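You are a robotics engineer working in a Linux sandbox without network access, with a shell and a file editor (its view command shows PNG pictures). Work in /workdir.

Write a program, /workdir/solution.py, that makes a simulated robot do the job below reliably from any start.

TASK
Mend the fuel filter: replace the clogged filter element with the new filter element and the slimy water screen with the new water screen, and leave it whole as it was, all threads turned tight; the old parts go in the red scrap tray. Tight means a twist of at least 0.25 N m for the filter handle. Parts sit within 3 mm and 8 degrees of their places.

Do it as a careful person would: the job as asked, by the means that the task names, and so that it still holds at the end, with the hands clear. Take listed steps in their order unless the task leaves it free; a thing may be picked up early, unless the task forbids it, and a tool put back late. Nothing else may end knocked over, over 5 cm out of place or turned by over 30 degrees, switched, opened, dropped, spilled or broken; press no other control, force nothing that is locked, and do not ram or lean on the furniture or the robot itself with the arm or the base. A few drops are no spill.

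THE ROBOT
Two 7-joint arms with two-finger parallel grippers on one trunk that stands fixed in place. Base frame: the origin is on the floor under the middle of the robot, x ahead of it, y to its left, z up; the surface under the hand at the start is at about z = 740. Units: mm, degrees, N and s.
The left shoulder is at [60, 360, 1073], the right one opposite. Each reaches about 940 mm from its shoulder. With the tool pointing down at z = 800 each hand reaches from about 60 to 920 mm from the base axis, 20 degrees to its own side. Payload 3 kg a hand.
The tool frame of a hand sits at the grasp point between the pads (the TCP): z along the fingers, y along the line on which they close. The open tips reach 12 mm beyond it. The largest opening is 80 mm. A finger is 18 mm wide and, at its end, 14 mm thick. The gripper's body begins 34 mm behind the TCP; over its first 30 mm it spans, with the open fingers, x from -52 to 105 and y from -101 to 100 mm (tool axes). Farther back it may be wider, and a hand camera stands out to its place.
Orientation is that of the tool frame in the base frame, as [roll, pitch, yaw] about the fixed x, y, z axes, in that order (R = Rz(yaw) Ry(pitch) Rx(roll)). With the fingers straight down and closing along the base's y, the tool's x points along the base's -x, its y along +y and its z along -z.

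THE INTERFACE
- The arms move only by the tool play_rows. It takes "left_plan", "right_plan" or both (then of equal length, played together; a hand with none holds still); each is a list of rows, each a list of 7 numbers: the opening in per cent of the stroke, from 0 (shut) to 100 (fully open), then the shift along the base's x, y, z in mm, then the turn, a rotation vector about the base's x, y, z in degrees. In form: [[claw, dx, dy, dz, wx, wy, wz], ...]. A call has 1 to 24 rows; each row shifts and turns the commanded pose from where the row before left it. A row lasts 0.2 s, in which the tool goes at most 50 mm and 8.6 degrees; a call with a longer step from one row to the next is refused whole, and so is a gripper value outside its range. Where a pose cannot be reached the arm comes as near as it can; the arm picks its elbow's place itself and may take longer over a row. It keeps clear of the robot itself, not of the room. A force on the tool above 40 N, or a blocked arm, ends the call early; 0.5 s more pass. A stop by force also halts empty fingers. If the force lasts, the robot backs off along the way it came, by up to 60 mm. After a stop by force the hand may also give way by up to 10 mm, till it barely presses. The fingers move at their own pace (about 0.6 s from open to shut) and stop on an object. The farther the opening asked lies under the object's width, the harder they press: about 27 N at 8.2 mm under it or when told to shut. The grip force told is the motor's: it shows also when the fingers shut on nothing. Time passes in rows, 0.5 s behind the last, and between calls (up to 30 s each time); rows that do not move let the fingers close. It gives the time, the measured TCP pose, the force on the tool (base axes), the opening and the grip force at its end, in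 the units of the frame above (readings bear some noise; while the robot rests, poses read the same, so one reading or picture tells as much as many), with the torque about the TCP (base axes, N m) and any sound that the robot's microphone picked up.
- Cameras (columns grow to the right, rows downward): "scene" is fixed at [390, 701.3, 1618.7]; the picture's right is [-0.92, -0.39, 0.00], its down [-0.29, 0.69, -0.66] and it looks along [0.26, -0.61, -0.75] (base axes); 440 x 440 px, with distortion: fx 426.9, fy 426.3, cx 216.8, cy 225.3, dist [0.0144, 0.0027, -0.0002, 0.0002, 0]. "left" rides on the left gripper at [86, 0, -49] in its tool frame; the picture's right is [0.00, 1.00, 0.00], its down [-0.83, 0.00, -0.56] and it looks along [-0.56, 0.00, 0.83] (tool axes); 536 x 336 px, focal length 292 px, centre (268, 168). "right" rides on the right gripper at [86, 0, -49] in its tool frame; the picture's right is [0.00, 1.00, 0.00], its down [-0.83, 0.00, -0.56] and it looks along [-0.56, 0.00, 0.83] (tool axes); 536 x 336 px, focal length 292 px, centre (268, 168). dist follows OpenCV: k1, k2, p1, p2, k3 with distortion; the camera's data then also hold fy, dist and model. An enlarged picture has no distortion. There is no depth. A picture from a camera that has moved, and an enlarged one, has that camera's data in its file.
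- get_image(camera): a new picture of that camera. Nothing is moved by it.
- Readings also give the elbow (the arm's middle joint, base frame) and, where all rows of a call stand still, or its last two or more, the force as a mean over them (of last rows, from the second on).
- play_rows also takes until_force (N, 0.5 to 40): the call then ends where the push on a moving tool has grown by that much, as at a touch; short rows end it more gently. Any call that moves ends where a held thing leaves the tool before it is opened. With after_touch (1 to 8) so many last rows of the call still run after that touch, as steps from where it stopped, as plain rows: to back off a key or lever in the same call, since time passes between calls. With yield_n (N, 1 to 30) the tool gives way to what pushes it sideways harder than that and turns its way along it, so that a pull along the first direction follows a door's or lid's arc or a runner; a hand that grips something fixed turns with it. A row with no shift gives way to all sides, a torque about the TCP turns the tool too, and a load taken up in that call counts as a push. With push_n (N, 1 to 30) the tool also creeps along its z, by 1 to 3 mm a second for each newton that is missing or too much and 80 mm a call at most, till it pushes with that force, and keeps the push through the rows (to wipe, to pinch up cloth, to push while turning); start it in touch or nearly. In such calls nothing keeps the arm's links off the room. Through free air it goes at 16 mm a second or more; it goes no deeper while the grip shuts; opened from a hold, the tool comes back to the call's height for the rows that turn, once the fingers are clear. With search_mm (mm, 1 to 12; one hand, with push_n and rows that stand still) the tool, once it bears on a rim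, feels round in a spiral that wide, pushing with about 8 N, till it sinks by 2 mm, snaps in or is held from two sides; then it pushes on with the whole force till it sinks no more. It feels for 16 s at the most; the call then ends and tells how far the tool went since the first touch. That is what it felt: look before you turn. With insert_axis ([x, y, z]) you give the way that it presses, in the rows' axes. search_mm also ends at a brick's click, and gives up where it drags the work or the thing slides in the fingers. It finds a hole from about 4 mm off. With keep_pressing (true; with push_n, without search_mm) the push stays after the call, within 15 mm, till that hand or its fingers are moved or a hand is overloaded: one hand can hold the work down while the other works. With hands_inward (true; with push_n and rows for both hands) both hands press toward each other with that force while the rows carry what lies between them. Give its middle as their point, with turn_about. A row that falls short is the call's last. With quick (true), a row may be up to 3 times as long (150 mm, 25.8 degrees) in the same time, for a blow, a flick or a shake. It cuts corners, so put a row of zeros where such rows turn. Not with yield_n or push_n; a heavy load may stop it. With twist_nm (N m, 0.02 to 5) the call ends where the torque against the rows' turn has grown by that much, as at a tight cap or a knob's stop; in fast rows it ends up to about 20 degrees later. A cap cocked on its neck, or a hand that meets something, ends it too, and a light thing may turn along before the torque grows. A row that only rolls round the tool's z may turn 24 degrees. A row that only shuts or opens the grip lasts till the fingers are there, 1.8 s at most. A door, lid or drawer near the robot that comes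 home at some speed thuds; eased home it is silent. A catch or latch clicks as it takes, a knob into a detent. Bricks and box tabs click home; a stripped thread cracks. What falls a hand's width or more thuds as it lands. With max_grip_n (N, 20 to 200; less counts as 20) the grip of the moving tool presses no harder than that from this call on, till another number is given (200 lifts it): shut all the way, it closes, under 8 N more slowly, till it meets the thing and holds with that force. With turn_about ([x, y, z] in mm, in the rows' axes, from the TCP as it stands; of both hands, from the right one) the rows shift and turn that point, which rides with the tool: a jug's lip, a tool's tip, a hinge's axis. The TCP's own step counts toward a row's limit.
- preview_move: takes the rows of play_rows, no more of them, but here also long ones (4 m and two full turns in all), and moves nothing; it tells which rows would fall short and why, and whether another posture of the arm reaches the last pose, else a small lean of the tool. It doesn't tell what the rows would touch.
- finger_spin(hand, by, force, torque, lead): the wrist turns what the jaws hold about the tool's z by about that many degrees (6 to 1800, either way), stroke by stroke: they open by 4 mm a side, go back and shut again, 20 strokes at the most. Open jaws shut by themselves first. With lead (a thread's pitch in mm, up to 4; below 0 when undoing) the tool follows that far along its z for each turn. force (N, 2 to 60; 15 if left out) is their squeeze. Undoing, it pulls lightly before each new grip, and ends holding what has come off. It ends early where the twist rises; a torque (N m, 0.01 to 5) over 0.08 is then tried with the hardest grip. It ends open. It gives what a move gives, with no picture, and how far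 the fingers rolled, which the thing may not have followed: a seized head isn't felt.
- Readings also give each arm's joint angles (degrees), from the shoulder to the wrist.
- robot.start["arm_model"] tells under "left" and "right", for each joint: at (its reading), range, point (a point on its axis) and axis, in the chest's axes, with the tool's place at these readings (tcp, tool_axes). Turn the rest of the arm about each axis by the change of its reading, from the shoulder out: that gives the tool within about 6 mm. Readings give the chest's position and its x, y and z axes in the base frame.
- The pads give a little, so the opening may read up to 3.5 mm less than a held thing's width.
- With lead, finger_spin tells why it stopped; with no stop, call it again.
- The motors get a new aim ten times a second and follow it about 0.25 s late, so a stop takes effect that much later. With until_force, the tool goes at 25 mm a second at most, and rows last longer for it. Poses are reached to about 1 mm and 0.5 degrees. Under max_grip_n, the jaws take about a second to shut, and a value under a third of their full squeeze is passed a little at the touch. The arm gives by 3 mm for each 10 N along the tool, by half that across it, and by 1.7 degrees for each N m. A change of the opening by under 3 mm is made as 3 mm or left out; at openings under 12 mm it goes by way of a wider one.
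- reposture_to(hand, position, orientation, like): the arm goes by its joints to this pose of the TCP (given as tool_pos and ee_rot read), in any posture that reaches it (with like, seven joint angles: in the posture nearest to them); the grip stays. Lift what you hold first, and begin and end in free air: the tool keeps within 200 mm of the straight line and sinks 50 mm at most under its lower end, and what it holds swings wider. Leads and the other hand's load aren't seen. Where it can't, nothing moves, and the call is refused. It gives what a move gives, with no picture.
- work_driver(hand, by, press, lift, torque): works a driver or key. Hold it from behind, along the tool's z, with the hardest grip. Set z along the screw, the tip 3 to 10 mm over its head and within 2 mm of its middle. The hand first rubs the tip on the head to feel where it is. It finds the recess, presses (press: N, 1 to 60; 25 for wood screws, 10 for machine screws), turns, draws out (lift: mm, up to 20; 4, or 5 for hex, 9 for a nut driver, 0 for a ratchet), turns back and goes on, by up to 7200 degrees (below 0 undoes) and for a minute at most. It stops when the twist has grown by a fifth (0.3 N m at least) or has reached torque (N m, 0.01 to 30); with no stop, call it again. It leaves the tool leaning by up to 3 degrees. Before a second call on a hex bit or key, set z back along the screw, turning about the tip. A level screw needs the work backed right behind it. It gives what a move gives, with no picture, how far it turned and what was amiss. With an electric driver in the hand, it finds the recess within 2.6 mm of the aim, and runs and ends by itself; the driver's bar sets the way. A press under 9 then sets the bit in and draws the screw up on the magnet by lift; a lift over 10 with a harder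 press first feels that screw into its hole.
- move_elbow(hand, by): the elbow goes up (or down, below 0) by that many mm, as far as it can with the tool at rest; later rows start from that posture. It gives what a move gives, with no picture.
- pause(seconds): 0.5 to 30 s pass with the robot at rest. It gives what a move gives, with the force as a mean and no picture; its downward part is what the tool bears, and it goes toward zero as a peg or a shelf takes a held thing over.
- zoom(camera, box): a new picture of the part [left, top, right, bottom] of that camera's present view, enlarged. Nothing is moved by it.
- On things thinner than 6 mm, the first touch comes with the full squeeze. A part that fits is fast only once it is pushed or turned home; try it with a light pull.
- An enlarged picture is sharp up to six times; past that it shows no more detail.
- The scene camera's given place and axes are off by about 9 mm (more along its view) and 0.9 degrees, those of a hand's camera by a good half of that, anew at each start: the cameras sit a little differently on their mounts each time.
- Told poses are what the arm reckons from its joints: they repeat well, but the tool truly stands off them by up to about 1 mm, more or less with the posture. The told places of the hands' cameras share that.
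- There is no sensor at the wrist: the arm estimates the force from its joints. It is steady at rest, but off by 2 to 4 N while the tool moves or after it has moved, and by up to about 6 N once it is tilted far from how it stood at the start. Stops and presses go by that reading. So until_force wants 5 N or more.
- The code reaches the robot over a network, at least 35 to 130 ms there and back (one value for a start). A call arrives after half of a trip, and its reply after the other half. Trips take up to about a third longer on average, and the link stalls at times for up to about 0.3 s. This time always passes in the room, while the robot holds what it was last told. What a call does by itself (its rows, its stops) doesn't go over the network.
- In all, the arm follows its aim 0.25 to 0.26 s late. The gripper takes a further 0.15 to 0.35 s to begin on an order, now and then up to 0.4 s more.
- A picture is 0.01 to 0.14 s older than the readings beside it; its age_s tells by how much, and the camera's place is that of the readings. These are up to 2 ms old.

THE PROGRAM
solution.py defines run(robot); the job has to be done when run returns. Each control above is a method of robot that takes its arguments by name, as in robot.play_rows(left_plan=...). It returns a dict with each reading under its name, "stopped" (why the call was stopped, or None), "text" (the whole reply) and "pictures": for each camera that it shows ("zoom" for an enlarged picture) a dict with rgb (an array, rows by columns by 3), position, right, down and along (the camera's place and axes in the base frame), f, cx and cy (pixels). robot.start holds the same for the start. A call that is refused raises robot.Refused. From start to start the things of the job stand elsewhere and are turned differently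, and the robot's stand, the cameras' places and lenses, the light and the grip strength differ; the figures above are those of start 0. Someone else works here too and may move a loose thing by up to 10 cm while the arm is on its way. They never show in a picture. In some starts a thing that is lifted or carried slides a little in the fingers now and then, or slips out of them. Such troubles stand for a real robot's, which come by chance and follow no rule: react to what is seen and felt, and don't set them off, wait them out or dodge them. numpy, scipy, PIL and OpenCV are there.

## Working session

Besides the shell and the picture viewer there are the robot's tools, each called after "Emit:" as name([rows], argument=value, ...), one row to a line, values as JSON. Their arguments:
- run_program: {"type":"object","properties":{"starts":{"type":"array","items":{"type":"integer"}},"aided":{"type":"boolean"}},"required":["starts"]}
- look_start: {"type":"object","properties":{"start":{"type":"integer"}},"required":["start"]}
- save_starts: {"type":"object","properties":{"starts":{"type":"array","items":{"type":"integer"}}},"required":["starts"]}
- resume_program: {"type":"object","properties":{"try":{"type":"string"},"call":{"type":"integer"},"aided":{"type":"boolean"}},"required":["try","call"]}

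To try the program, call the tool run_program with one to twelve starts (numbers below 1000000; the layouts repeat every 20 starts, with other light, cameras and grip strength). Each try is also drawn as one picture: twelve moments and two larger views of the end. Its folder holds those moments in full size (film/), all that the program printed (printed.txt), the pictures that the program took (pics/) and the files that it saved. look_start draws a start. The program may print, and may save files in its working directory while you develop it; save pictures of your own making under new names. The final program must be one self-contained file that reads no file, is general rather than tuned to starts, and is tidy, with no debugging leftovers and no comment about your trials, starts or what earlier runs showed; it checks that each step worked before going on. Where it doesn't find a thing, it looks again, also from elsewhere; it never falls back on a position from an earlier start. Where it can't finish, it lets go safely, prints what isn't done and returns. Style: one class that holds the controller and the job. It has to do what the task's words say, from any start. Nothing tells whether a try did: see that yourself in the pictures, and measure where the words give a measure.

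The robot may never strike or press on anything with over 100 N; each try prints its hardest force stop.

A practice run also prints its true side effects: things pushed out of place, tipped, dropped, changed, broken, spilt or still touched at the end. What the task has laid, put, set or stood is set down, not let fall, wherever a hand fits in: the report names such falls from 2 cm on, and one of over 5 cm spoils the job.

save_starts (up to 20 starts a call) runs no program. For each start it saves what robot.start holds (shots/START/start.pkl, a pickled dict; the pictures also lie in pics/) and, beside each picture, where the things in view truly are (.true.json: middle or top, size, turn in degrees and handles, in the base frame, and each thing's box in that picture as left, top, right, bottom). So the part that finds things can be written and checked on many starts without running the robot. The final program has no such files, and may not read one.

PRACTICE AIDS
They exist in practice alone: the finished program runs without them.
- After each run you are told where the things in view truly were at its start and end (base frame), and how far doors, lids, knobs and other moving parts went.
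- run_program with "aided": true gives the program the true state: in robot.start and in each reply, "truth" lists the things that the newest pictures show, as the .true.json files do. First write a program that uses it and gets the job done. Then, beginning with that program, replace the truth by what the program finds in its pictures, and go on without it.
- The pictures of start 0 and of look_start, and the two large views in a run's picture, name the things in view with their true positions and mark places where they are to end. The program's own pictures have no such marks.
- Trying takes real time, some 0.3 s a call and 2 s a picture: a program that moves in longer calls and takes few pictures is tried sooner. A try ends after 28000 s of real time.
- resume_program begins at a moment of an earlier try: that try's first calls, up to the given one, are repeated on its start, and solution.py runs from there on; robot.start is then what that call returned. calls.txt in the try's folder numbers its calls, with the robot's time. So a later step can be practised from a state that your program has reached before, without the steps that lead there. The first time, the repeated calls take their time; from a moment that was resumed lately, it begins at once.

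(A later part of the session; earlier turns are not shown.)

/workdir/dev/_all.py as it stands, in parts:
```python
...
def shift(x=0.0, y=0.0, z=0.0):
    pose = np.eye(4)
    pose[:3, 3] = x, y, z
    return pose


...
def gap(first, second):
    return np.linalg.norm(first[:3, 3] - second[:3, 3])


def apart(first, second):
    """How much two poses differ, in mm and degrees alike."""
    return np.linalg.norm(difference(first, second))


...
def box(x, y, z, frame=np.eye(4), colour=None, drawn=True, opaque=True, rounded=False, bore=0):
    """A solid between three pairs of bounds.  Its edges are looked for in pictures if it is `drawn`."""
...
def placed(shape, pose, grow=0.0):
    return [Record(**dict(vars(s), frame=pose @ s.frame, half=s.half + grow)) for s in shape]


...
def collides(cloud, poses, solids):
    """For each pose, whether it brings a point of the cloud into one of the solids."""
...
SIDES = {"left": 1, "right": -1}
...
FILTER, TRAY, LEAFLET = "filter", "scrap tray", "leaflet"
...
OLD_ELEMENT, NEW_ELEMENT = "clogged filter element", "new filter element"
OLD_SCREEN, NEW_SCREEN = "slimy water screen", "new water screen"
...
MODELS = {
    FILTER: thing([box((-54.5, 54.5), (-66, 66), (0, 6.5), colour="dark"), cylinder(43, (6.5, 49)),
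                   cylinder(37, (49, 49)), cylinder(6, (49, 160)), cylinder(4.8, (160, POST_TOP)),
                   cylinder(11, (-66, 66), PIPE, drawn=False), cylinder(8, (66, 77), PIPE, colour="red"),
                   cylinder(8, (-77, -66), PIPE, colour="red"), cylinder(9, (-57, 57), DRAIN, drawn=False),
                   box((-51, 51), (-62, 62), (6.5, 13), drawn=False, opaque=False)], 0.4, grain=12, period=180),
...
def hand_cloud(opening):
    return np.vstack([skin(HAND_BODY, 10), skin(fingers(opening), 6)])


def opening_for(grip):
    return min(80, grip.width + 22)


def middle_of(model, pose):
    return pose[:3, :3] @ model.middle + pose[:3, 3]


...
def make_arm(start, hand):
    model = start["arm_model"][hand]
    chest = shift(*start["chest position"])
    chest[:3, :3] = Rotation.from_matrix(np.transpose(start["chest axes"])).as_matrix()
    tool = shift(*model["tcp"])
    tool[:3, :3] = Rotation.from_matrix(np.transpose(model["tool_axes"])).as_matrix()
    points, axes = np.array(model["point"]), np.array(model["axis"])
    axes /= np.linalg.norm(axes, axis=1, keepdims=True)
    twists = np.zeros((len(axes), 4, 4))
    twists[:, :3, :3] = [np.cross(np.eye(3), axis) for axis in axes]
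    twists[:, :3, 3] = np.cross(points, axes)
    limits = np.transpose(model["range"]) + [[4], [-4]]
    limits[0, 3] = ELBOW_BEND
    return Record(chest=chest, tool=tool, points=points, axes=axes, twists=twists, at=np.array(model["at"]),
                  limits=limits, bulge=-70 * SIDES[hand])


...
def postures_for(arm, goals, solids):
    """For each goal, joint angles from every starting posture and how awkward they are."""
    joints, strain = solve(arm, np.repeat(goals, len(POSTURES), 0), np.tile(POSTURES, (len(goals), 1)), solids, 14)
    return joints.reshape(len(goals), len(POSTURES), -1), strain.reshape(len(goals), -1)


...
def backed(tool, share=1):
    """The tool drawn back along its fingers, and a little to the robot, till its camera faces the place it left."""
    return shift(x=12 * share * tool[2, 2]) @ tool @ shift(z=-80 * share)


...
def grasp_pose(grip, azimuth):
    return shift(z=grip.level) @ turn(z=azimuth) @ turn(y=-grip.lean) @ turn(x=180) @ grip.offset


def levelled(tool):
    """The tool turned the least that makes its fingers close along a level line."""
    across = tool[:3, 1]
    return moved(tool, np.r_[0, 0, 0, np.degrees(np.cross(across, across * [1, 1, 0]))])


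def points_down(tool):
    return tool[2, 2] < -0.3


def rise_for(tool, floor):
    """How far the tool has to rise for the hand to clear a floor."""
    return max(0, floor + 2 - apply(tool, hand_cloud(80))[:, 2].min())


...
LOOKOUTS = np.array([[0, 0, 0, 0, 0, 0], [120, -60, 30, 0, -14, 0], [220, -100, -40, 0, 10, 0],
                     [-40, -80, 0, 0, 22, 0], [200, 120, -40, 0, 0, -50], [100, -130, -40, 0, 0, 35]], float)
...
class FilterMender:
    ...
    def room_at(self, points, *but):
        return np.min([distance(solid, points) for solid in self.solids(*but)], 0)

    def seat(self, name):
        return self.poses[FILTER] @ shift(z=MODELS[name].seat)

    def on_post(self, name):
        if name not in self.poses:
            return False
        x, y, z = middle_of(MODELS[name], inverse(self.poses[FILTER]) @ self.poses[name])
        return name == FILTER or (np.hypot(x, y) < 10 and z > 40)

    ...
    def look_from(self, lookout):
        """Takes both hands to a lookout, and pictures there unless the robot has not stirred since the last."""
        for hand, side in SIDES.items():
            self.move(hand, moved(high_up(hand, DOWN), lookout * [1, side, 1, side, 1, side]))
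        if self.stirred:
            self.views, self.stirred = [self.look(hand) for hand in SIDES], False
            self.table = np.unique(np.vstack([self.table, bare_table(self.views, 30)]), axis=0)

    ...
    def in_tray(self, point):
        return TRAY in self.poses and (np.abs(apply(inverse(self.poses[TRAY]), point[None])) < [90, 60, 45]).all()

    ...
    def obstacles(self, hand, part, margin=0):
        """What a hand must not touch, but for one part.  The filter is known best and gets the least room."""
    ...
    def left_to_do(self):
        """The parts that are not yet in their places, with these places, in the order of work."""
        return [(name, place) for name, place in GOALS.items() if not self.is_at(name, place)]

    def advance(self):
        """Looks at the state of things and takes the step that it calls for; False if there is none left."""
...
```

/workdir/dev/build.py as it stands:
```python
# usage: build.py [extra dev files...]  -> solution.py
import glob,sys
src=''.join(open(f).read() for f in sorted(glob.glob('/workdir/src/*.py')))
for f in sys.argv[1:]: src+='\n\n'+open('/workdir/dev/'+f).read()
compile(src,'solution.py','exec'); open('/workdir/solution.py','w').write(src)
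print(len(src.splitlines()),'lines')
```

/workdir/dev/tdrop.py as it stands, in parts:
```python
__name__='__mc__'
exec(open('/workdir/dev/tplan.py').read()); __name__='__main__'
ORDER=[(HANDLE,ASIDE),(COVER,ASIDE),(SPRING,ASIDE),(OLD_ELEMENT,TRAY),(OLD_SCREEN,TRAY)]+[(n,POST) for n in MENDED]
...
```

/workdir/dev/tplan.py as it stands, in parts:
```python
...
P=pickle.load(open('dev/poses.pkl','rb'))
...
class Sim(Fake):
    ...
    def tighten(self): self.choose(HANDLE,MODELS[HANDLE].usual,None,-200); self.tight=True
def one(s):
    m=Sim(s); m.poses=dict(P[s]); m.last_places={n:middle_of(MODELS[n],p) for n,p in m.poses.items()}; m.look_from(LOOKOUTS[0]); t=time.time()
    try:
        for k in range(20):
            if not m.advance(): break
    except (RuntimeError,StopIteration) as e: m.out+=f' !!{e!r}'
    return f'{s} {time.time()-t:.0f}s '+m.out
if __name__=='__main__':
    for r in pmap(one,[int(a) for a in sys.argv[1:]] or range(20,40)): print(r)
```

```bash
cd /workdir && cat > dev/trand.py <<'EOF'
src_=open('/workdir/dev/tplan.py').read(); exec(src_[:src_.index("def one(s)")])
def one(k):
    rng=np.random.default_rng(k); s=20+k%20
    m=Sim(s); m.poses=dict(P[s]); F=m.poses[FILTER][:3,3]; where=''
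    for n in (NEW_SCREEN,NEW_ELEMENT): del m.poses[n]
    for n in (NEW_SCREEN,NEW_ELEMENT):
        while True:
            d=rng.uniform([-230,-340],[190,140]); p=np.r_[F[:2]+d,740]
            if rng.random()<0.5 and np.linalg.norm(d)>170: continue
            if np.linalg.norm(d)>110 and m.room_at(p+[0,0,10])>45 and not m.in_tray(p) and np.hypot(*p[:2])<960 and all(gap(m.poses[o],shift(*p))>100 for o in (NEW_SCREEN,) if o in m.poses): break
        m.poses[n]=shift(*p); where+=f' {d.round().tolist()}'
    m.last_places={n:middle_of(MODELS[n],p) for n,p in m.poses.items()}; m.look_from(LOOKOUTS[0]); t=time.time(); errs=0
    for j in range(30):
        keep=dict(m.poses)
        try:
            if not m.advance(): break
        except (RuntimeError,StopIteration) as e:
            m.out+=f' !!{e!r}'; errs+=1; m.poses={**keep,**m.poses}
            if errs>2: break
    ok=m.tight and not m.left_to_do()
    return f'{k} {"OK" if ok else "FAIL"} steps={j} F={F[:2].round().tolist()}{where} {time.time()-t:.0f}s '+(m.out if j>11 or not ok or '*' in m.out else '')
if __name__=='__main__':
    import multiprocessing as mp
    with mp.get_context('fork').Pool(2) as p:
        for r in p.imap(one,range(int(sys.argv[1]),int(sys.argv[2]))): print(r,flush=True)
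EOF
export OMP_NUM_THREADS=1 OPENBLAS_NUM_THREADS=1; timeout 570 python dev/trand.py 0 80 2>&1 | cut -c1-520
```

```text
0 OK steps=11 F=[741.0, 10.0] [-223.0, 50.0] [130.0, -324.0] 10s 
1 OK steps=11 F=[741.0, 11.0] [118.0, -144.0] [-218.0, 22.0] 16s 
2 OK steps=11 F=[641.0, 11.0] [-120.0, -197.0] [-191.0, -52.0] 13s 
3 OK steps=11 F=[640.0, 60.0] [-194.0, -226.0] [-29.0, -263.0] 13s 
4 OK steps=11 F=[640.0, -42.0] [166.0, -95.0] [107.0, -256.0] 10s 
5 OK steps=12 F=[640.0, 11.0] [108.0, 48.0] [-47.0, 128.0] 15s |han>No l0/0 430,10|cov>ta r0/0 770,-220|pla>ta r0/0 430,-70|ele>sc l50/30|scr>sc l25/45|scr>po NONE|scr>ta l0/30 450,80|scr>po r50/-30|ele>po l50/-75|pla>po l0/105|cov>po r0/105|han>po l0/180|han>No l0/-180
6 OK steps=11 F=[641.0, -40.0] [-73.0, 134.0] [53.0, -182.0] 11s 
7 OK steps=11 F=[641.0, -91.0] [-135.0, -196.0] [-228.0, 54.0] 16s 
8 OK steps=11 F=[642.0, 10.0] [-93.0, 134.0] [101.0, 78.0] 12s 
9 OK steps=11 F=[741.0, -91.0] [136.0, -202.0] [131.0, 101.0] 11s |han>No r0/180 520,-100|cov>ta r0/-75 470,-440|pla>ta r0/0 460,-210|ele>sc l50/-60|scr>sc l25/-15|scr>po r50/-30|ele>po l50/-15*|pla>po r0/-30|cov>po r0/-75|han>po r0/0|han>No r0/0
10 OK steps=11 F=[689.0, -40.0] [172.0, -240.0] [24.0, -180.0] 10s 
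11 OK steps=11 F=[690.0, -40.0] [-176.0, -100.0] [-218.0, -269.0] 11s 
12 OK steps=11 F=[641.0, 10.0] [-125.0, 114.0] [52.0, -285.0] 11s 
13 OK steps=11 F=[640.0, 60.0] [-120.0, -303.0] [28.0, -339.0] 12s 
14 FAIL steps=8 F=[790.0, 60.0] [119.0, -167.0] [131.0, -32.0] 50s |han>No l0/0 570,70|cov>ta l-10/105 470,200|pla>ta l0/135 460,-10|ele>sc l50/15|scr>sc l25/0|scr>po r45/15*|ele>po NONE|ele>ta NONE 5s !!RuntimeError('neither hand can take the new filter element')|ele>po NONE|ele>ta NONE 5s !!RuntimeError('neither hand can take the new filter element')|ele>po NONE|ele>ta NONE 5s !!RuntimeError('neither hand can take the new filter element')
15 OK steps=11 F=[640.0, 10.0] [152.0, -116.0] [17.0, -221.0] 12s 
16 OK steps=11 F=[639.0, 10.0] [8.0, -133.0] [137.0, 70.0] 10s 
17 OK steps=11 F=[790.0, -40.0] [-224.0, -218.0] [-195.0, 139.0] 22s 
18 OK steps=11 F=[639.0, 10.0] [-195.0, 125.0] [-179.0, -189.0] 11s 
19 OK steps=11 F=[690.0, -40.0] [-205.0, -191.0] [98.0, -81.0] 12s 
20 OK steps=11 F=[741.0, 10.0] [-112.0, -119.0] [-11.0, -144.0] 11s 
21 OK steps=11 F=[741.0, 11.0] [-193.0, -37.0] [-52.0, -286.0] 12s 
22 OK steps=11 F=[641.0, 11.0] [44.0, -120.0] [-151.0, -308.0] 11s 
23 OK steps=11 F=[640.0, 60.0] [-182.0, -26.0] [-145.0, -235.0] 11s 
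24 OK steps=11 F=[640.0, -42.0] [-91.0, -146.0] [137.0, -299.0] 9s 
25 OK steps=11 F=[640.0, 11.0] [-135.0, 28.0] [-128.0, -80.0] 12s 
26 OK steps=11 F=[641.0, -40.0] [36.0, -259.0] [-122.0, -76.0] 19s |han>No l0/0 450,-20|cov>ta r0/165 470,-450|pla>ta r0/-150 760,-190|ele>sc l50/15|scr>sc l30/-60* 8s|scr>po r50/-45|ele>po r50/-60|pla>po r0/-150|cov>po r0/165|han>po l0/0|han>No l0/180
27 OK steps=11 F=[641.0, -91.0] [102.0, -124.0] [-47.0, -173.0] 16s 
28 OK steps=12 F=[642.0, 10.0] [128.0, 85.0] [100.0, -182.0] 14s |han>No l0/0 440,10|cov>ta r0/0 690,-360|pla>ta l0/0 440,90|ele>sc l50/30|scr>sc l25/-120|scr>po NONE|scr>ta l0/60 440,-70|scr>po l50/15|ele>po r50/75|pla>po r0/-60|cov>po r0/-60|han>po l0/180|han>No l0/-180
29 OK steps=12 F=[741.0, -91.0] [-209.0, -97.0] [-130.0, 38.0] 15s |han>No r0/180 470,-60|cov>ta r0/-75 470,-440|pla>ta r0/0 440,60|ele>sc l50/-60|scr>sc NONE|ele>ta r50/0 570,-90|scr>sc r25/60|scr>po r50/60|ele>po r50/-60|pla>po r0/-30|cov>po r0/-75|han>po r0/0|han>No r0/0
30 OK steps=11 F=[689.0, -40.0] [18.0, -220.0] [-182.0, -267.0] 11s 
31 OK steps=11 F=[690.0, -40.0] [149.0, -308.0] [-208.0, -255.0] 12s 
32 OK steps=11 F=[641.0, 10.0] [-37.0, -188.0] [-213.0, -228.0] 13s 
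33 OK steps=11 F=[640.0, 60.0] [-123.0, -57.0] [-9.0, -133.0] 11s 
34 FAIL steps=7 F=[790.0, 60.0] [140.0, 92.0] [90.0, -254.0] 24s |han>No l0/0 570,70|cov>ta l-10/105 470,200|pla>ta l0/135 460,-10|ele>sc l50/15|scr>sc l25/0|scr>po NONE|scr>ta NONE !!RuntimeError('neither hand can take the new water screen')|scr>po NONE|scr>ta NONE !!RuntimeError('neither hand can take the new water screen')|scr>po NONE|scr>ta NONE !!RuntimeError('neither hand can take the new water screen')
35 OK steps=11 F=[640.0, 10.0] [-88.0, -120.0] [-212.0, -326.0] 11s 
36 OK steps=11 F=[639.0, 10.0] [-154.0, -149.0] [-117.0, 25.0] 10s 
37 OK steps=11 F=[790.0, -40.0] [-185.0, 67.0] [-127.0, -278.0] 19s 
38 OK steps=11 F=[639.0, 10.0] [-26.0, -220.0] [121.0, -102.0] 9s 
39 OK steps=11 F=[690.0, -40.0] [-101.0, -62.0] [-167.0, -230.0] 11s 
40 OK steps=11 F=[741.0, 10.0] [-205.0, -9.0] [-30.0, -178.0] 18s 
41 OK steps=11 F=[741.0, 11.0] [-88.0, -134.0] [159.0, -173.0] 11s 
42 OK steps=11 F=[641.0, 11.0] [95.0, -129.0] [63.0, -295.0] 10s 
43 OK steps=11 F=[640.0, 60.0] [122.0, -58.0] [-228.0, -192.0] 11s 
44 OK steps=11 F=[640.0, -42.0] [177.0, -262.0] [-162.0, -178.0] 10s 
45 OK steps=11 F=[640.0, 11.0] [111.0, -95.0] [97.0, -256.0] 12s 
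46 OK steps=11 F=[641.0, -40.0] [104.0, -314.0] [186.0, -101.0] 12s 
47 OK steps=11 F=[641.0, -91.0] [-146.0, 72.0] [-48.0, -191.0] 13s 
48 OK steps=11 F=[642.0, 10.0] [-30.0, -159.0] [-111.0, 71.0] 10s 
49 OK steps=12 F=[741.0, -91.0] [96.0, 138.0] [-183.0, 88.0] 12s |han>No r0/180 500,-140|cov>ta r0/-75 470,-440|pla>ta r0/-90 450,-250|ele>sc l50/-60|scr>sc l25/-15|scr>po NONE|scr>ta l20/-15 440,70|scr>po r50/-15|ele>po r50/-60|pla>po r0/-90|cov>po r0/-75|han>po r0/0|han>No r0/0
50 OK steps=12 F=[689.0, -40.0] [101.0, 60.0] [179.0, -226.0] 12s |han>No l0/0 470,-30|cov>ta l0/-135 480,350|pla>ta r0/0 440,-140|ele>sc l50/0|scr>sc l25/0|scr>po NONE|scr>ta l20/15 450,70|scr>po r50/-30|ele>po r50/-30|pla>po l0/105|cov>po l0/-135|han>po l0/180|han>No l0/-180
51 OK steps=11 F=[690.0, -40.0] [-137.0, 37.0] [166.0, -62.0] 10s 
52 OK steps=11 F=[641.0, 10.0] [-227.0, -76.0] [-181.0, -302.0] 11s 
53 OK steps=11 F=[640.0, 60.0] [162.0, -290.0] [114.0, -8.0] 10s 
54 OK steps=11 F=[790.0, 60.0] [-137.0, -91.0] [50.0, -278.0] 23s 
55 OK steps=11 F=[640.0, 10.0] [-133.0, -103.0] [66.0, 115.0] 11s 
56 OK steps=11 F=[639.0, 10.0] [75.0, -332.0] [25.0, -168.0] 12s 
57 OK steps=12 F=[790.0, -40.0] [57.0, -115.0] [105.0, 121.0] 32s |han>No r0/180 570,-50|cov>ta r-10/-120 470,-180|pla>ta r0/-150 530,60|ele>sc l50/-60|scr>sc NONE 5s|ele>ta l45/0 470,210|scr>sc l25/15|scr>po r50/45|ele>po r50/-15|pla>po r0/-150|cov>po r-10/-120 10s|han>po r0/180|han>No r0/0
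58 OK steps=11 F=[639.0, 10.0] [-100.0, 82.0] [-102.0, -274.0] 11s 
59 OK steps=11 F=[690.0, -40.0] [162.0, -135.0] [-184.0, -97.0] 12s 
60 OK steps=11 F=[741.0, 10.0] [-20.0, -339.0] [173.0, -113.0] 11s |han>No l0/0 490,80|cov>ta r0/-180 440,-70|pla>ta l0/75 440,190|ele>sc l50/15|scr>sc l25/0|scr>po r50/60|ele>po r50/15*|pla>po l0/75|cov>po l0/-30|han>po l0/180|han>No l0/-180
61 OK steps=11 F=[741.0, 11.0] [68.0, -132.0] [-35.0, -303.0] 10s 
62 OK steps=11 F=[641.0, 11.0] [-131.0, 57.0] [119.0, -34.0] 11s 
63 OK steps=11 F=[640.0, 60.0] [-95.0, -97.0] [136.0, -272.0] 12s 
64 OK steps=11 F=[640.0, -42.0] [-216.0, -139.0] [61.0, -317.0] 9s 
65 OK steps=11 F=[640.0, 11.0] [-134.0, 112.0] [130.0, -38.0] 11s 
66 OK steps=12 F=[641.0, -40.0] [158.0, -7.0] [32.0, -113.0] 15s |han>No l0/0 450,-40|cov>ta r0/0 740,-330|pla>ta r0/0 450,-110|ele>sc l50/15|scr>sc l25/0|scr>po NONE|scr>ta r50/75 480,-400|scr>po r50/-45|ele>po r50/105|pla>po l0/60|cov>po r0/-30|han>po l0/0|han>No l0/180
67 OK steps=12 F=[641.0, -91.0] [-56.0, -279.0] [-105.0, -53.0] 22s |han>No l0/0 440,-70|cov>ta r0/0 790,-290|pla>ta r0/0 440,-160|ele>sc l50/15|scr>sc NONE|ele>ta r50/60 460,-460|scr>sc r25/60|scr>po r50/-45|ele>po r50/105|pla>po r0/135 8s|cov>po r0/135|han>po l0/0|han>No l0/180
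68 OK steps=12 F=[642.0, 10.0] [33.0, 128.0] [-175.0, -87.0] 12s |han>No l0/0 440,40|cov>ta r0/0 780,-210|pla>ta r0/150 470,-340|ele>sc l50/30|scr>sc l25/-120|scr>po NONE|scr>ta l0/120 440,480|scr>po l50/-60|ele>po r50/120|pla>po r0/150|cov>po r0/-60|han>po l0/-30|han>No l0/150
69 FAIL steps=8 F=[741.0, -91.0] [79.0, -111.0] [160.0, 55.0] 34s |han>No r0/180 520,-100|cov>ta r0/-75 470,-440|pla>ta r0/0 460,-210|ele>sc l50/-60|scr>sc l25/-15|scr>po r50/45|ele>po NONE|ele>ta NONE !!RuntimeError('neither hand can take the new filter element')|ele>po NONE|ele>ta NONE !!RuntimeError('neither hand can take the new filter element')|ele>po NONE|ele>ta NONE !!RuntimeError('neither hand can take the new filter element')
70 OK steps=11 F=[689.0, -40.0] [-143.0, -339.0] [-94.0, -123.0] 10s 
71 OK steps=11 F=[690.0, -40.0] [-124.0, -87.0] [-10.0, -243.0] 12s 
72 OK steps=11 F=[641.0, 10.0] [57.0, -123.0] [101.0, -259.0] 11s 
73 OK steps=11 F=[640.0, 60.0] [129.0, -258.0] [-155.0, 31.0] 11s 
74 FAIL steps=7 F=[790.0, 60.0] [146.0, -90.0] [-228.0, 19.0] 34s |han>No l0/0 490,210|cov>ta l-10/120 460,-70|pla>ta l0/135 500,330|ele>sc l50/15|scr>sc l25/0|scr>po NONE|scr>ta NONE !!RuntimeError('neither hand can take the new water screen')|scr>po NONE|scr>ta NONE !!RuntimeError('neither hand can take the new water screen')|scr>po NONE|scr>ta NONE !!RuntimeError('neither hand can take the new water screen')
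75 OK steps=11 F=[640.0, 10.0] [-140.0, -266.0] [-225.0, -142.0] 10s 
76 OK steps=12 F=[639.0, 10.0] [109.0, 133.0] [6.0, 124.0] 12s |han>No l0/0 450,10|cov>ta r0/0 780,-200|pla>ta r0/0 670,-290|ele>sc l50/30|scr>sc l25/45|scr>po NONE|scr>ta l0/-135 450,80|scr>po r50/-30|ele>po l50/-75|pla>po r0/15|cov>po r0/120|han>po l0/180|han>No l0/-180
77 FAIL steps=7 F=[790.0, -40.0] [100.0, -75.0] [-175.0, -167.0] 30s |han>No r0/180 570,-50|cov>ta r-10/180 470,80|pla>ta r0/-150 490,-150|ele>sc l50/-45|scr>sc l25/0|scr>po NONE|scr>ta NONE !!RuntimeError('neither hand can take the new water screen')|scr>po NONE|scr>ta NONE !!RuntimeError('neither hand can take the new water screen')|scr>po NONE|scr>ta NONE !!RuntimeError('neither hand can take the new water screen')
78 OK steps=11 F=[639.0, 10.0] [122.0, -161.0] [-71.0, -184.0] 11s 
79 OK steps=11 F=[690.0, -40.0] [156.0, -306.0] [-29.0, -160.0] 14s 
```

```bash
cd /workdir && cat > dev/t2.py <<'EOF'
src_=open('/workdir/dev/tplan.py').read(); exec(src_[:src_.index("def one(s)")])
cases=[(14,NEW_ELEMENT,(131,-32),[NEW_SCREEN]),(34,NEW_SCREEN,(140,92),[]),(69,NEW_ELEMENT,(160,55),[NEW_SCREEN]),(74,NEW_SCREEN,(146,-90),[]),(77,NEW_SCREEN,(100,-75),[])]
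for k,name,d,stack in cases:
    s=20+k%20; m=Sim(s); m.poses={n:P[s][n] for n in (FILTER,TRAY,LEAFLET)}
    for n in stack: m.poses[n]=m.seat(n)
    m.poses[name]=shift(*(m.poses[FILTER][:2,3]+d),740); model=MODELS[name]
    print(k,name,m.poses[name][:2,3])
    for hand in SIDES:
      for grip in model.usual+model.spare:
        out=[]
        for az in grip.azimuths:
            tool=m.poses[name]@grasp_pose(grip,az); rise=rise_for(tool,740)
            if rise>7 or not points_down(tool) or apart(levelled(tool),tool)>7: continue
            tool=shift(z=rise)@tool
            j,st=postures_for(m.arms[hand],[tool],[box((0,1),(0,1),(0,1))])
            if not np.isfinite(st).any(): continue
            hit=[n[:4] for n in m.poses if n!=name and any(collides(hand_cloud(opening_for(grip)),[backed(tool,sh)],placed(MODELS[n].shape,m.poses[n],0 if m.on_post(n) else 10))[0] for sh in (0,.4,1))]
            j,st2=postures_for(m.arms[hand],[tool],m.obstacles(hand,name))
            out.append(f"{az}:{','.join(hit) or ('arm' if not np.isfinite(st2).any() else 'OK')}")
        if out: print('  ',hand,grip.level,grip.lean,' '.join(out))
print(m.arms['left'].limits, m.robot.start['arm_model']['left']['range'])
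EOF
export OMP_NUM_THREADS=1 OPENBLAS_NUM_THREADS=1; python dev/t2.py
```

```text
14 new filter element [921.2  28.5]
34 new water screen [930.2 152.5]
69 new filter element [900.7 -35.8]
74 new water screen [936.2 -29.5]
77 new water screen [ 890.4 -115.4]
   right 21 50 0:filt 15:filt 30:filt 45:filt 60:filt 330:filt 345:filt
   right 21 45 0:filt 15:filt 30:filt 45:filt 60:filt 345:filt
   right 17 35 0:filt 15:filt 30:filt 345:filt
   right 17 45 0:filt 15:filt 30:filt 45:filt 60:filt 345:filt
   right 17 -35 165:filt 180:filt 195:filt 210:filt 225:filt
[[-160.  -95. -160.   36. -160.  -29. -205.]
 [ 160.   95.  160.  170.  160.  175.  115.]] [[-164.0, 164.0], [-99.0, 99.0], [-164.0, 164.0], [6.0, 174.0], [-164.0, 164.0], [-33.0, 179.0], [-209.0, 119.0]]
```

```bash
cd /workdir && python dev/build.py log.py
```

```text
1717 lines
```

Emit:
run_program(starts=[126,127,128,129,130,131,132,133,134,135,136,137], aided=true)

```text
start 126: the program ran to its end; ended at 722 s after 459 calls; force stops 0; side effects: none; picture: runs/041_start126/film.png
truly, at the start (base frame, mm): new water screen middle [779.0, -92.0, 752.0], turned -156.0 degrees; new filter element middle [585.0, -184.0, 768.0], turned -110.0 degrees; spring plate middle [640.0, -40.0, 871.0], turned -90.0 degrees; filter cover middle [640.0, -40.0, 841.0], turned -90.0 degrees; filter handle middle [640.0, -40.0, 915.0], turned -90.0 degrees; clogged filter element middle [640.0, -40.0, 834.0], turned -90.0 degrees; slimy water screen middle [640.0, -40.0, 794.0], turned -90.0 degrees; red scrap tray top [627.0, 237.0, 744.0], turned -63.0 degrees; scrap tray middle [627.0, 237.0, 757.0], turned -63.0 degrees; leaflet middle [847.0, 275.0, 873.0], turned -90.0 degrees
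truly, at the end (base frame, mm): new water screen middle [640.0, -40.0, 794.0], turned 169.0 degrees; new filter element middle [640.0, -39.0, 834.0], turned -114.0 degrees; spring plate middle [639.0, -41.0, 871.0], turned -89.0 degrees; filter cover middle [640.0, -40.0, 841.0], turned -91.0 degrees; filter handle middle [640.0, -40.0, 915.0], turned -92.0 degrees; clogged filter element middle [629.0, 177.0, 772.0], turned -89.0 degrees; slimy water screen middle [616.0, 267.0, 756.0], turned 34.0 degrees; red scrap tray top [628.0, 234.0, 744.0], turned -63.0 degrees
The filter is mended, and the old parts are scrapped.

start 127: the program ran to its end; ended at 757 s after 462 calls; force stops 0; side effects: none; picture: runs/041_start127/film.png
truly, at the start (base frame, mm): new water screen middle [652.0, -261.0, 752.0], turned -8.0 degrees; new filter element middle [557.0, -209.0, 768.0], turned 67.0 degrees; spring plate middle [640.0, -90.0, 871.0], turned -90.0 degrees; filter cover middle [640.0, -90.0, 841.0], turned -90.0 degrees; filter handle middle [640.0, -90.0, 915.0], turned -90.0 degrees; clogged filter element middle [640.0, -90.0, 834.0], turned -90.0 degrees; slimy water screen middle [640.0, -90.0, 794.0], turned -90.0 degrees; red scrap tray top [597.0, 114.0, 744.0], turned -62.0 degrees; scrap tray middle [597.0, 114.0, 757.0], turned -62.0 degrees; leaflet middle [890.0, 184.0, 873.0], turned -106.0 degrees
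truly, at the end (base frame, mm): new water screen middle [640.0, -90.0, 794.0], turned 3.0 degrees; new filter element middle [640.0, -89.0, 834.0], turned 59.0 degrees; spring plate middle [640.0, -90.0, 871.0], turned -93.0 degrees; filter cover middle [639.0, -90.0, 841.0], turned -90.0 degrees; filter handle middle [640.0, -90.0, 915.0], turned 55.0 degrees; clogged filter element middle [548.0, 151.0, 772.0], turned -77.0 degrees; slimy water screen middle [607.0, 89.0, 756.0], turned -64.0 degrees; red scrap tray top [597.0, 114.0, 744.0], turned -62.0 degrees
Mishap: the spring plate is not in the fingers.
Mishap: the clogged filter element is not in the fingers.
The filter is mended, and the old parts are scrapped.

start 128: the program ran to its end; ended at 719 s after 440 calls; force stops 0; side effects: none; picture: runs/041_start128/film.png
truly, at the start (base frame, mm): new water screen middle [417.0, -205.0, 752.0], turned 70.0 degrees; new filter element middle [770.0, 20.0, 768.0], turned -27.0 degrees; spring plate middle [640.0, 10.0, 871.0], turned -90.0 degrees; filter cover middle [640.0, 10.0, 841.0], turned -90.0 degrees; filter handle middle [640.0, 10.0, 915.0], turned -90.0 degrees; clogged filter element middle [640.0, 10.0, 834.0], turned -90.0 degrees; slimy water screen middle [640.0, 10.0, 794.0], turned -90.0 degrees; red scrap tray top [576.0, 295.0, 744.0], turned -101.0 degrees; scrap tray middle [576.0, 295.0, 757.0], turned -101.0 degrees; leaflet middle [872.0, 370.0, 873.0], turned -83.0 degrees
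truly, at the end (base frame, mm): new water screen middle [640.0, 11.0, 794.0], turned 76.0 degrees; new filter element middle [639.0, 10.0, 834.0], turned -23.0 degrees; spring plate middle [640.0, 11.0, 871.0], turned -90.0 degrees; filter cover middle [640.0, 10.0, 841.0], turned -90.0 degrees; filter handle middle [640.0, 10.0, 915.0], turned 62.0 degrees; clogged filter element middle [564.0, 245.0, 772.0], turned -90.0 degrees; slimy water screen middle [578.0, 327.0, 756.0], turned -159.0 degrees; red scrap tray top [576.0, 295.0, 744.0], turned -101.0 degrees; scrap tray middle [576.0, 295.0, 757.0], turned -101.0 degrees
The filter is mended, and the old parts are scrapped.

start 129: the program ran to its end; ended at 757 s after 428 calls; force stops 0; side effects: none; picture: runs/041_start129/film.png
truly, at the start (base frame, mm): new water screen middle [666.0, -3.0, 752.0], turned 110.0 degrees; new filter element middle [854.0, -196.0, 768.0], turned 60.0 degrees; spring plate middle [740.0, -90.0, 871.0], turned -90.0 degrees; filter cover middle [740.0, -90.0, 841.0], turned -90.0 degrees; filter handle middle [740.0, -90.0, 915.0], turned -90.0 degrees; clogged filter element middle [740.0, -90.0, 834.0], turned -90.0 degrees; slimy water screen middle [740.0, -90.0, 794.0], turned -90.0 degrees; red scrap tray top [742.0, 189.0, 744.0], turned -63.0 degrees; scrap tray middle [742.0, 189.0, 757.0], turned -63.0 degrees
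truly, at the end (base frame, mm): new water screen middle [740.0, -90.0, 794.0], turned 109.0 degrees; new filter element middle [740.0, -89.0, 834.0], turned 62.0 degrees; spring plate middle [740.0, -91.0, 871.0], turned -82.0 degrees; filter cover middle [739.0, -90.0, 841.0], turned -87.0 degrees; filter handle middle [740.0, -90.0, 915.0], turned 63.0 degrees; clogged filter element middle [766.0, 139.0, 772.0], turned -92.0 degrees; slimy water screen middle [728.0, 213.0, 756.0], turned -94.0 degrees; red scrap tray top [742.0, 189.0, 744.0], turned -63.0 degrees
The filter is mended, and the old parts are scrapped.

start 130: the program ran to its end; ended at 746 s after 464 calls; force stops 0; side effects: none; picture: runs/041_start130/film.png
truly, at the start (base frame, mm): new water screen middle [649.0, -284.0, 752.0], turned -165.0 degrees; new filter element middle [782.0, -118.0, 768.0], turned 19.0 degrees; spring plate middle [690.0, -40.0, 871.0], turned -90.0 degrees; filter cover middle [690.0, -40.0, 841.0], turned -90.0 degrees; filter handle middle [690.0, -40.0, 915.0], turned -90.0 degrees; clogged filter element middle [690.0, -40.0, 834.0], turned -90.0 degrees; slimy water screen middle [690.0, -40.0, 794.0], turned -90.0 degrees; red scrap tray top [719.0, 203.0, 744.0], turned -97.0 degrees; scrap tray middle [719.0, 203.0, 757.0], turned -97.0 degrees; leaflet middle [930.0, 268.0, 873.0], turned -89.0 degrees
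truly, at the end (base frame, mm): new water screen middle [690.0, -40.0, 794.0], turned -156.0 degrees; new filter element middle [689.0, -40.0, 834.0], turned 15.0 degrees; spring plate middle [690.0, -39.0, 871.0], turned 30.0 degrees; filter cover middle [691.0, -39.0, 841.0], turned -90.0 degrees; filter handle middle [690.0, -40.0, 915.0], turned 80.0 degrees; clogged filter element middle [711.0, 149.0, 772.0], turned -91.0 degrees; slimy water screen middle [719.0, 233.0, 756.0], turned -140.0 degrees; red scrap tray top [719.0, 203.0, 744.0], turned -97.0 degrees
The filter is mended, and the old parts are scrapped.

start 131: the program ran to its end; ended at 834 s after 483 calls; force stops 0; side effects: none; picture: runs/041_start131/film.png
truly, at the start (base frame, mm): new water screen middle [766.0, -209.0, 752.0], turned -79.0 degrees; new filter element middle [878.0, -211.0, 768.0], turned -121.0 degrees; spring plate middle [690.0, -40.0, 871.0], turned -90.0 degrees; filter cover middle [690.0, -40.0, 841.0], turned -90.0 degrees; filter handle middle [690.0, -40.0, 915.0], turned -90.0 degrees; clogged filter element middle [690.0, -40.0, 834.0], turned -90.0 degrees; slimy water screen middle [690.0, -40.0, 794.0], turned -90.0 degrees; red scrap tray top [653.0, 257.0, 744.0], turned -70.0 degrees; scrap tray middle [653.0, 257.0, 757.0], turned -70.0 degrees
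truly, at the end (base frame, mm): new water screen middle [690.0, -40.0, 794.0], turned -79.0 degrees; new filter element middle [691.0, -40.0, 834.0], turned -120.0 degrees; spring plate middle [689.0, -39.0, 871.0], turned -91.0 degrees; filter cover middle [690.0, -40.0, 841.0], turned -89.0 degrees; filter handle middle [690.0, -40.0, 915.0], turned 43.0 degrees; clogged filter element middle [649.0, 197.0, 772.0], turned -80.0 degrees; slimy water screen middle [643.0, 284.0, 756.0], turned -131.0 degrees; red scrap tray top [653.0, 257.0, 744.0], turned -70.0 degrees
Mishap: the clogged filter element is not in the fingers.
Mishap: the spring plate is not in the fingers.
The filter is mended, and the old parts are scrapped.

start 132: the program ran to its end; ended at 746 s after 460 calls; force stops 0; side effects: none; picture: runs/041_start132/film.png
truly, at the start (base frame, mm): new water screen middle [534.0, -139.0, 752.0], turned 157.0 degrees; new filter element middle [605.0, -265.0, 768.0], turned -144.0 degrees; spring plate middle [640.0, 10.0, 871.0], turned -90.0 degrees; filter cover middle [640.0, 10.0, 841.0], turned -90.0 degrees; filter handle middle [640.0, 10.0, 915.0], turned -90.0 degrees; clogged filter element middle [640.0, 10.0, 834.0], turned -90.0 degrees; slimy water screen middle [640.0, 10.0, 794.0], turned -90.0 degrees; red scrap tray top [585.0, 297.0, 744.0], turned -112.0 degrees
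truly, at the end (base frame, mm): new water screen middle [641.0, 10.0, 794.0], turned 161.0 degrees; new filter element middle [641.0, 10.0, 834.0], turned -144.0 degrees; spring plate middle [640.0, 11.0, 871.0], turned -90.0 degrees; filter cover middle [639.0, 10.0, 841.0], turned -86.0 degrees; filter handle middle [640.0, 10.0, 915.0], turned 60.0 degrees; clogged filter element middle [565.0, 248.0, 772.0], turned -93.0 degrees; slimy water screen middle [596.0, 322.0, 756.0], turned -116.0 degrees; red scrap tray top [585.0, 297.0, 744.0], turned -112.0 degrees; scrap tray middle [585.0, 297.0, 757.0], turned -112.0 degrees
The filter is mended, and the old parts are scrapped.

start 133: the program ran to its end; ended at 718 s after 451 calls; force stops 0; side effects: none; picture: runs/041_start133/film.png
truly, at the start (base frame, mm): new water screen middle [776.0, -3.0, 752.0], turned -88.0 degrees; new filter element middle [611.0, -112.0, 768.0], turned -166.0 degrees; spring plate middle [640.0, 60.0, 871.0], turned -90.0 degrees; filter cover middle [640.0, 60.0, 841.0], turned -90.0 degrees; filter handle middle [640.0, 60.0, 915.0], turned -90.0 degrees; clogged filter element middle [640.0, 60.0, 834.0], turned -90.0 degrees; slimy water screen middle [640.0, 60.0, 794.0], turned -90.0 degrees; red scrap tray top [630.0, 326.0, 744.0], turned -128.0 degrees
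truly, at the end (base frame, mm): new water screen middle [641.0, 60.0, 794.0], turned -93.0 degrees; new filter element middle [641.0, 60.0, 834.0], turned -170.0 degrees; spring plate middle [640.0, 61.0, 871.0], turned -90.0 degrees; filter cover middle [639.0, 61.0, 841.0], turned -90.0 degrees; filter handle middle [640.0, 60.0, 915.0], turned -119.0 degrees; clogged filter element middle [597.0, 281.0, 772.0], turned -91.0 degrees; slimy water screen middle [645.0, 346.0, 756.0], turned -109.0 degrees; red scrap tray top [630.0, 326.0, 744.0], turned -128.0 degrees
The filter is mended, and the old parts are scrapped.

start 134: the program ran to its end; ended at 799 s after 455 calls; force stops 0; side effects: none; picture: runs/041_start134/film.png
truly, at the start (base frame, mm): new water screen middle [757.0, -93.0, 752.0], turned -127.0 degrees; new filter element middle [564.0, -37.0, 768.0], turned -22.0 degrees; spring plate middle [790.0, 60.0, 871.0], turned -90.0 degrees; filter cover middle [790.0, 60.0, 841.0], turned -90.0 degrees; filter handle middle [790.0, 60.0, 915.0], turned -90.0 degrees; clogged filter element middle [790.0, 60.0, 834.0], turned -90.0 degrees; slimy water screen middle [790.0, 60.0, 794.0], turned -90.0 degrees; red scrap tray top [719.0, 343.0, 744.0], turned -67.0 degrees
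truly, at the end (base frame, mm): new water screen middle [790.0, 60.0, 794.0], turned -135.0 degrees; new filter element middle [790.0, 60.0, 834.0], turned -26.0 degrees; spring plate middle [791.0, 60.0, 871.0], turned -90.0 degrees; filter cover middle [791.0, 60.0, 841.0], turned -90.0 degrees; filter handle middle [790.0, 60.0, 915.0], turned 64.0 degrees; clogged filter element middle [738.0, 290.0, 772.0], turned -90.0 degrees; slimy water screen middle [707.0, 367.0, 756.0], turned -125.0 degrees; red scrap tray top [719.0, 343.0, 744.0], turned -67.0 degrees
The filter is mended, and the old parts are scrapped.

start 135: the program ran to its end; ended at 800 s after 483 calls; force stops 0; side effects: none; picture: runs/041_start135/film.png
truly, at the start (base frame, mm): new water screen middle [637.0, -260.0, 752.0], turned -110.0 degrees; new filter element middle [677.0, -96.0, 768.0], turned -168.0 degrees; spring plate middle [640.0, 10.0, 871.0], turned -90.0 degrees; filter cover middle [640.0, 10.0, 841.0], turned -90.0 degrees; filter handle middle [640.0, 10.0, 915.0], turned -90.0 degrees; clogged filter element middle [640.0, 10.0, 834.0], turned -90.0 degrees; slimy water screen middle [640.0, 10.0, 794.0], turned -90.0 degrees; red scrap tray top [652.0, 291.0, 744.0], turned -77.0 degrees; scrap tray middle [652.0, 291.0, 757.0], turned -77.0 degrees
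truly, at the end (base frame, mm): new water screen middle [640.0, 10.0, 794.0], turned -111.0 degrees; new filter element middle [641.0, 11.0, 834.0], turned -161.0 degrees; spring plate middle [639.0, 10.0, 871.0], turned -92.0 degrees; filter cover middle [640.0, 11.0, 841.0], turned -91.0 degrees; filter handle middle [640.0, 10.0, 915.0], turned 59.0 degrees; clogged filter element middle [641.0, 236.0, 772.0], turned -84.0 degrees; slimy water screen middle [645.0, 320.0, 756.0], turned -85.0 degrees; red scrap tray top [652.0, 291.0, 744.0], turned -77.0 degrees
Mishap: the clogged filter element is not in the fingers.
Mishap: the fingers missed the filter cover.
The filter is mended, and the old parts are scrapped.

start 136: the program ran to its end; ended at 761 s after 471 calls; force stops 0; side effects: none; picture: runs/041_start136/film.png
truly, at the start (base frame, mm): new water screen middle [757.0, -38.0, 752.0], turned 73.0 degrees; new filter element middle [622.0, -158.0, 768.0], turned 24.0 degrees; spring plate middle [640.0, 10.0, 871.0], turned -90.0 degrees; filter cover middle [640.0, 10.0, 841.0], turned -90.0 degrees; filter handle middle [640.0, 10.0, 915.0], turned -90.0 degrees; clogged filter element middle [640.0, 10.0, 834.0], turned -90.0 degrees; slimy water screen middle [640.0, 10.0, 794.0], turned -90.0 degrees; red scrap tray top [540.0, 265.0, 744.0], turned -71.0 degrees
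truly, at the end (base frame, mm): new water screen middle [640.0, 10.0, 794.0], turned 48.0 degrees; new filter element middle [641.0, 10.0, 834.0], turned 31.0 degrees; spring plate middle [641.0, 9.0, 871.0], turned -90.0 degrees; filter cover middle [640.0, 11.0, 841.0], turned -91.0 degrees; filter handle middle [640.0, 10.0, 915.0], turned 57.0 degrees; clogged filter element middle [556.0, 215.0, 772.0], turned -90.0 degrees; slimy water screen middle [530.0, 292.0, 756.0], turned -86.0 degrees; red scrap tray top [540.0, 265.0, 744.0], turned -71.0 degrees; scrap tray middle [540.0, 265.0, 757.0], turned -71.0 degrees
The filter is mended, and the old parts are scrapped.

start 137: the program ran to its end; ended at 752 s after 448 calls; force stops 0; side effects: none; picture: runs/041_start137/film.png
truly, at the start (base frame, mm): new water screen middle [818.0, -210.0, 752.0], turned 150.0 degrees; new filter element middle [745.0, -343.0, 768.0], turned 26.0 degrees; spring plate middle [790.0, -40.0, 871.0], turned -90.0 degrees; filter cover middle [790.0, -40.0, 841.0], turned -90.0 degrees; filter handle middle [790.0, -40.0, 915.0], turned -90.0 degrees; clogged filter element middle [790.0, -40.0, 834.0], turned -90.0 degrees; slimy water screen middle [790.0, -40.0, 794.0], turned -90.0 degrees; red scrap tray top [802.0, 210.0, 744.0], turned -53.0 degrees
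truly, at the end (base frame, mm): new water screen middle [791.0, -39.0, 794.0], turned 151.0 degrees; new filter element middle [790.0, -39.0, 834.0], turned 26.0 degrees; spring plate middle [790.0, -39.0, 871.0], turned -90.0 degrees; filter cover middle [790.0, -40.0, 841.0], turned -91.0 degrees; filter handle middle [790.0, -40.0, 915.0], turned 12.0 degrees; clogged filter element middle [838.0, 170.0, 772.0], turned -90.0 degrees; slimy water screen middle [786.0, 234.0, 756.0], turned -90.0 degrees; red scrap tray top [802.0, 210.0, 744.0], turned -53.0 degrees
The filter is mended, and the old parts are scrapped.
```

```bash
cd /workdir && grep -n -A22 "plan clogged" runs/041_start126/log.txt | cut -c1-220; grep -l BUG runs/041*/log.txt; grep -h "limit" runs/041*/log.txt | cut -c1-200
```

```text
45:[192] t=321 plan clogged filter element -> scrap tray cpu=1.7 ('left', 46, 50, 15, [8.0, -29.0, -6.0, 141.0, -42.0, 24.0, -130.0], array([627. , 179.1, 790. ]))
46-  rec v43 clogged filter element n=1 s=1.15 at [638.8 -39.9 831.3] err [-1.2  0.1 -2.7  0. ]
47-  post shift [-0. -0.]
48-  pinch clogged filter element 55.0 34.0 [3.3, -1.1, -0.1]
49-  rec v45 scrap tray n=2 s=0.86 at [625.3 239.5 757.5] err [-1.7  2.5  0.5  0. ]
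50-  tray same True held err [ 0.3 -0.7  0.4  0.1]
51-   [204] t=342 left z=[628.0, 179.2, 789.7] F=[2.3, -0.6, 0.5] Tz=0.06 w=55.0 {'until_force': 7} stopped in row 21 (left hand): the force on the tool changed by as muc 
52-  release clogged filter element [628.  179.2 789.7] [2.3, -0.6, 0.5]
53-  rec v46 clogged filter element n=1 s=0.99 at [627.  177.4 772. ] err [-2.   0.4 -0.   0. ]
54-[214] t=357 plan slimy water screen -> scrap tray cpu=1.2 ('left', 21, 25, 0, [45.0, -28.0, -39.0, 130.0, -93.0, 15.0, -100.0], array([593.5, 292. , 777.3]))
55-  rec v49 slimy water screen n=1 s=1.03 at [639.1 -39.4 791.8] err [-0.9  0.6 -2.2  0.1]
56-  post shift [-0.5  0.3]
57-  pinch slimy water screen 52.8 32.8 [2.6, -3.5, -1.0]
58-   preview: left hand would fall short: row 1, 2, 3, 4 (row 1: joint 2, 7 at its end (1 is at the shoulder); short by 66.0 mm and 22.0 degrees; another posture of the arm reaches the last pose)
59-   preview: left hand would fall short: row 1, 2, 3, 4 (row 1: joint 2, 7 at its end (1 is at the shoulder); short by 91.0 mm and 35.0 degrees; another posture of the arm reaches the last pose)
60-  rec v51 scrap tray n=2 s=1.11 at [626.3 234.7 757.5] err [-1.7  0.7  0.5  0. ]
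61-  tray same True held err [-0.8  0.7 -0.2  1.5]
62-   [232] t=382 left z=[593.3, 292.5, 776.9] F=[1.2, 1.0, 2.8] Tz=-0.19 w=52.6 {'until_force': 7} stopped in row 20 (left hand): the force on the tool changed by as muc 
63-  release slimy water screen [593.3 292.5 776.9] [1.2, 1.0, 2.8]
64-  rec v52 slimy water screen n=1 s=0.30 at [609.7 274.3 769.9] err [-6.3  7.3 13.9 90.6]
65-  rec v55 slimy water screen n=1 s=1.23 at [611.1 267.8 756. ] err [-4.9  0.8 -0.   0. ]
66-[243] t=398 plan new water screen -> post cpu=0.9 ('right', 21, 45, 77, [7.0, -34.0, 6.0, 140.0, 51.0, 62.0, 95.0], array([638.9, -39.9, 802.9]))
67-  rec v56 new water screen n=1 s=1.19 at [776.7 -93.3 751.8] err [-2.3 -1.3 -0.2  0. ]
```

```bash
cd /workdir && python dev/build.py && cmp solution.py dev/solution_clean_v1.py && echo identical
```

```text
1638 lines
identical
```

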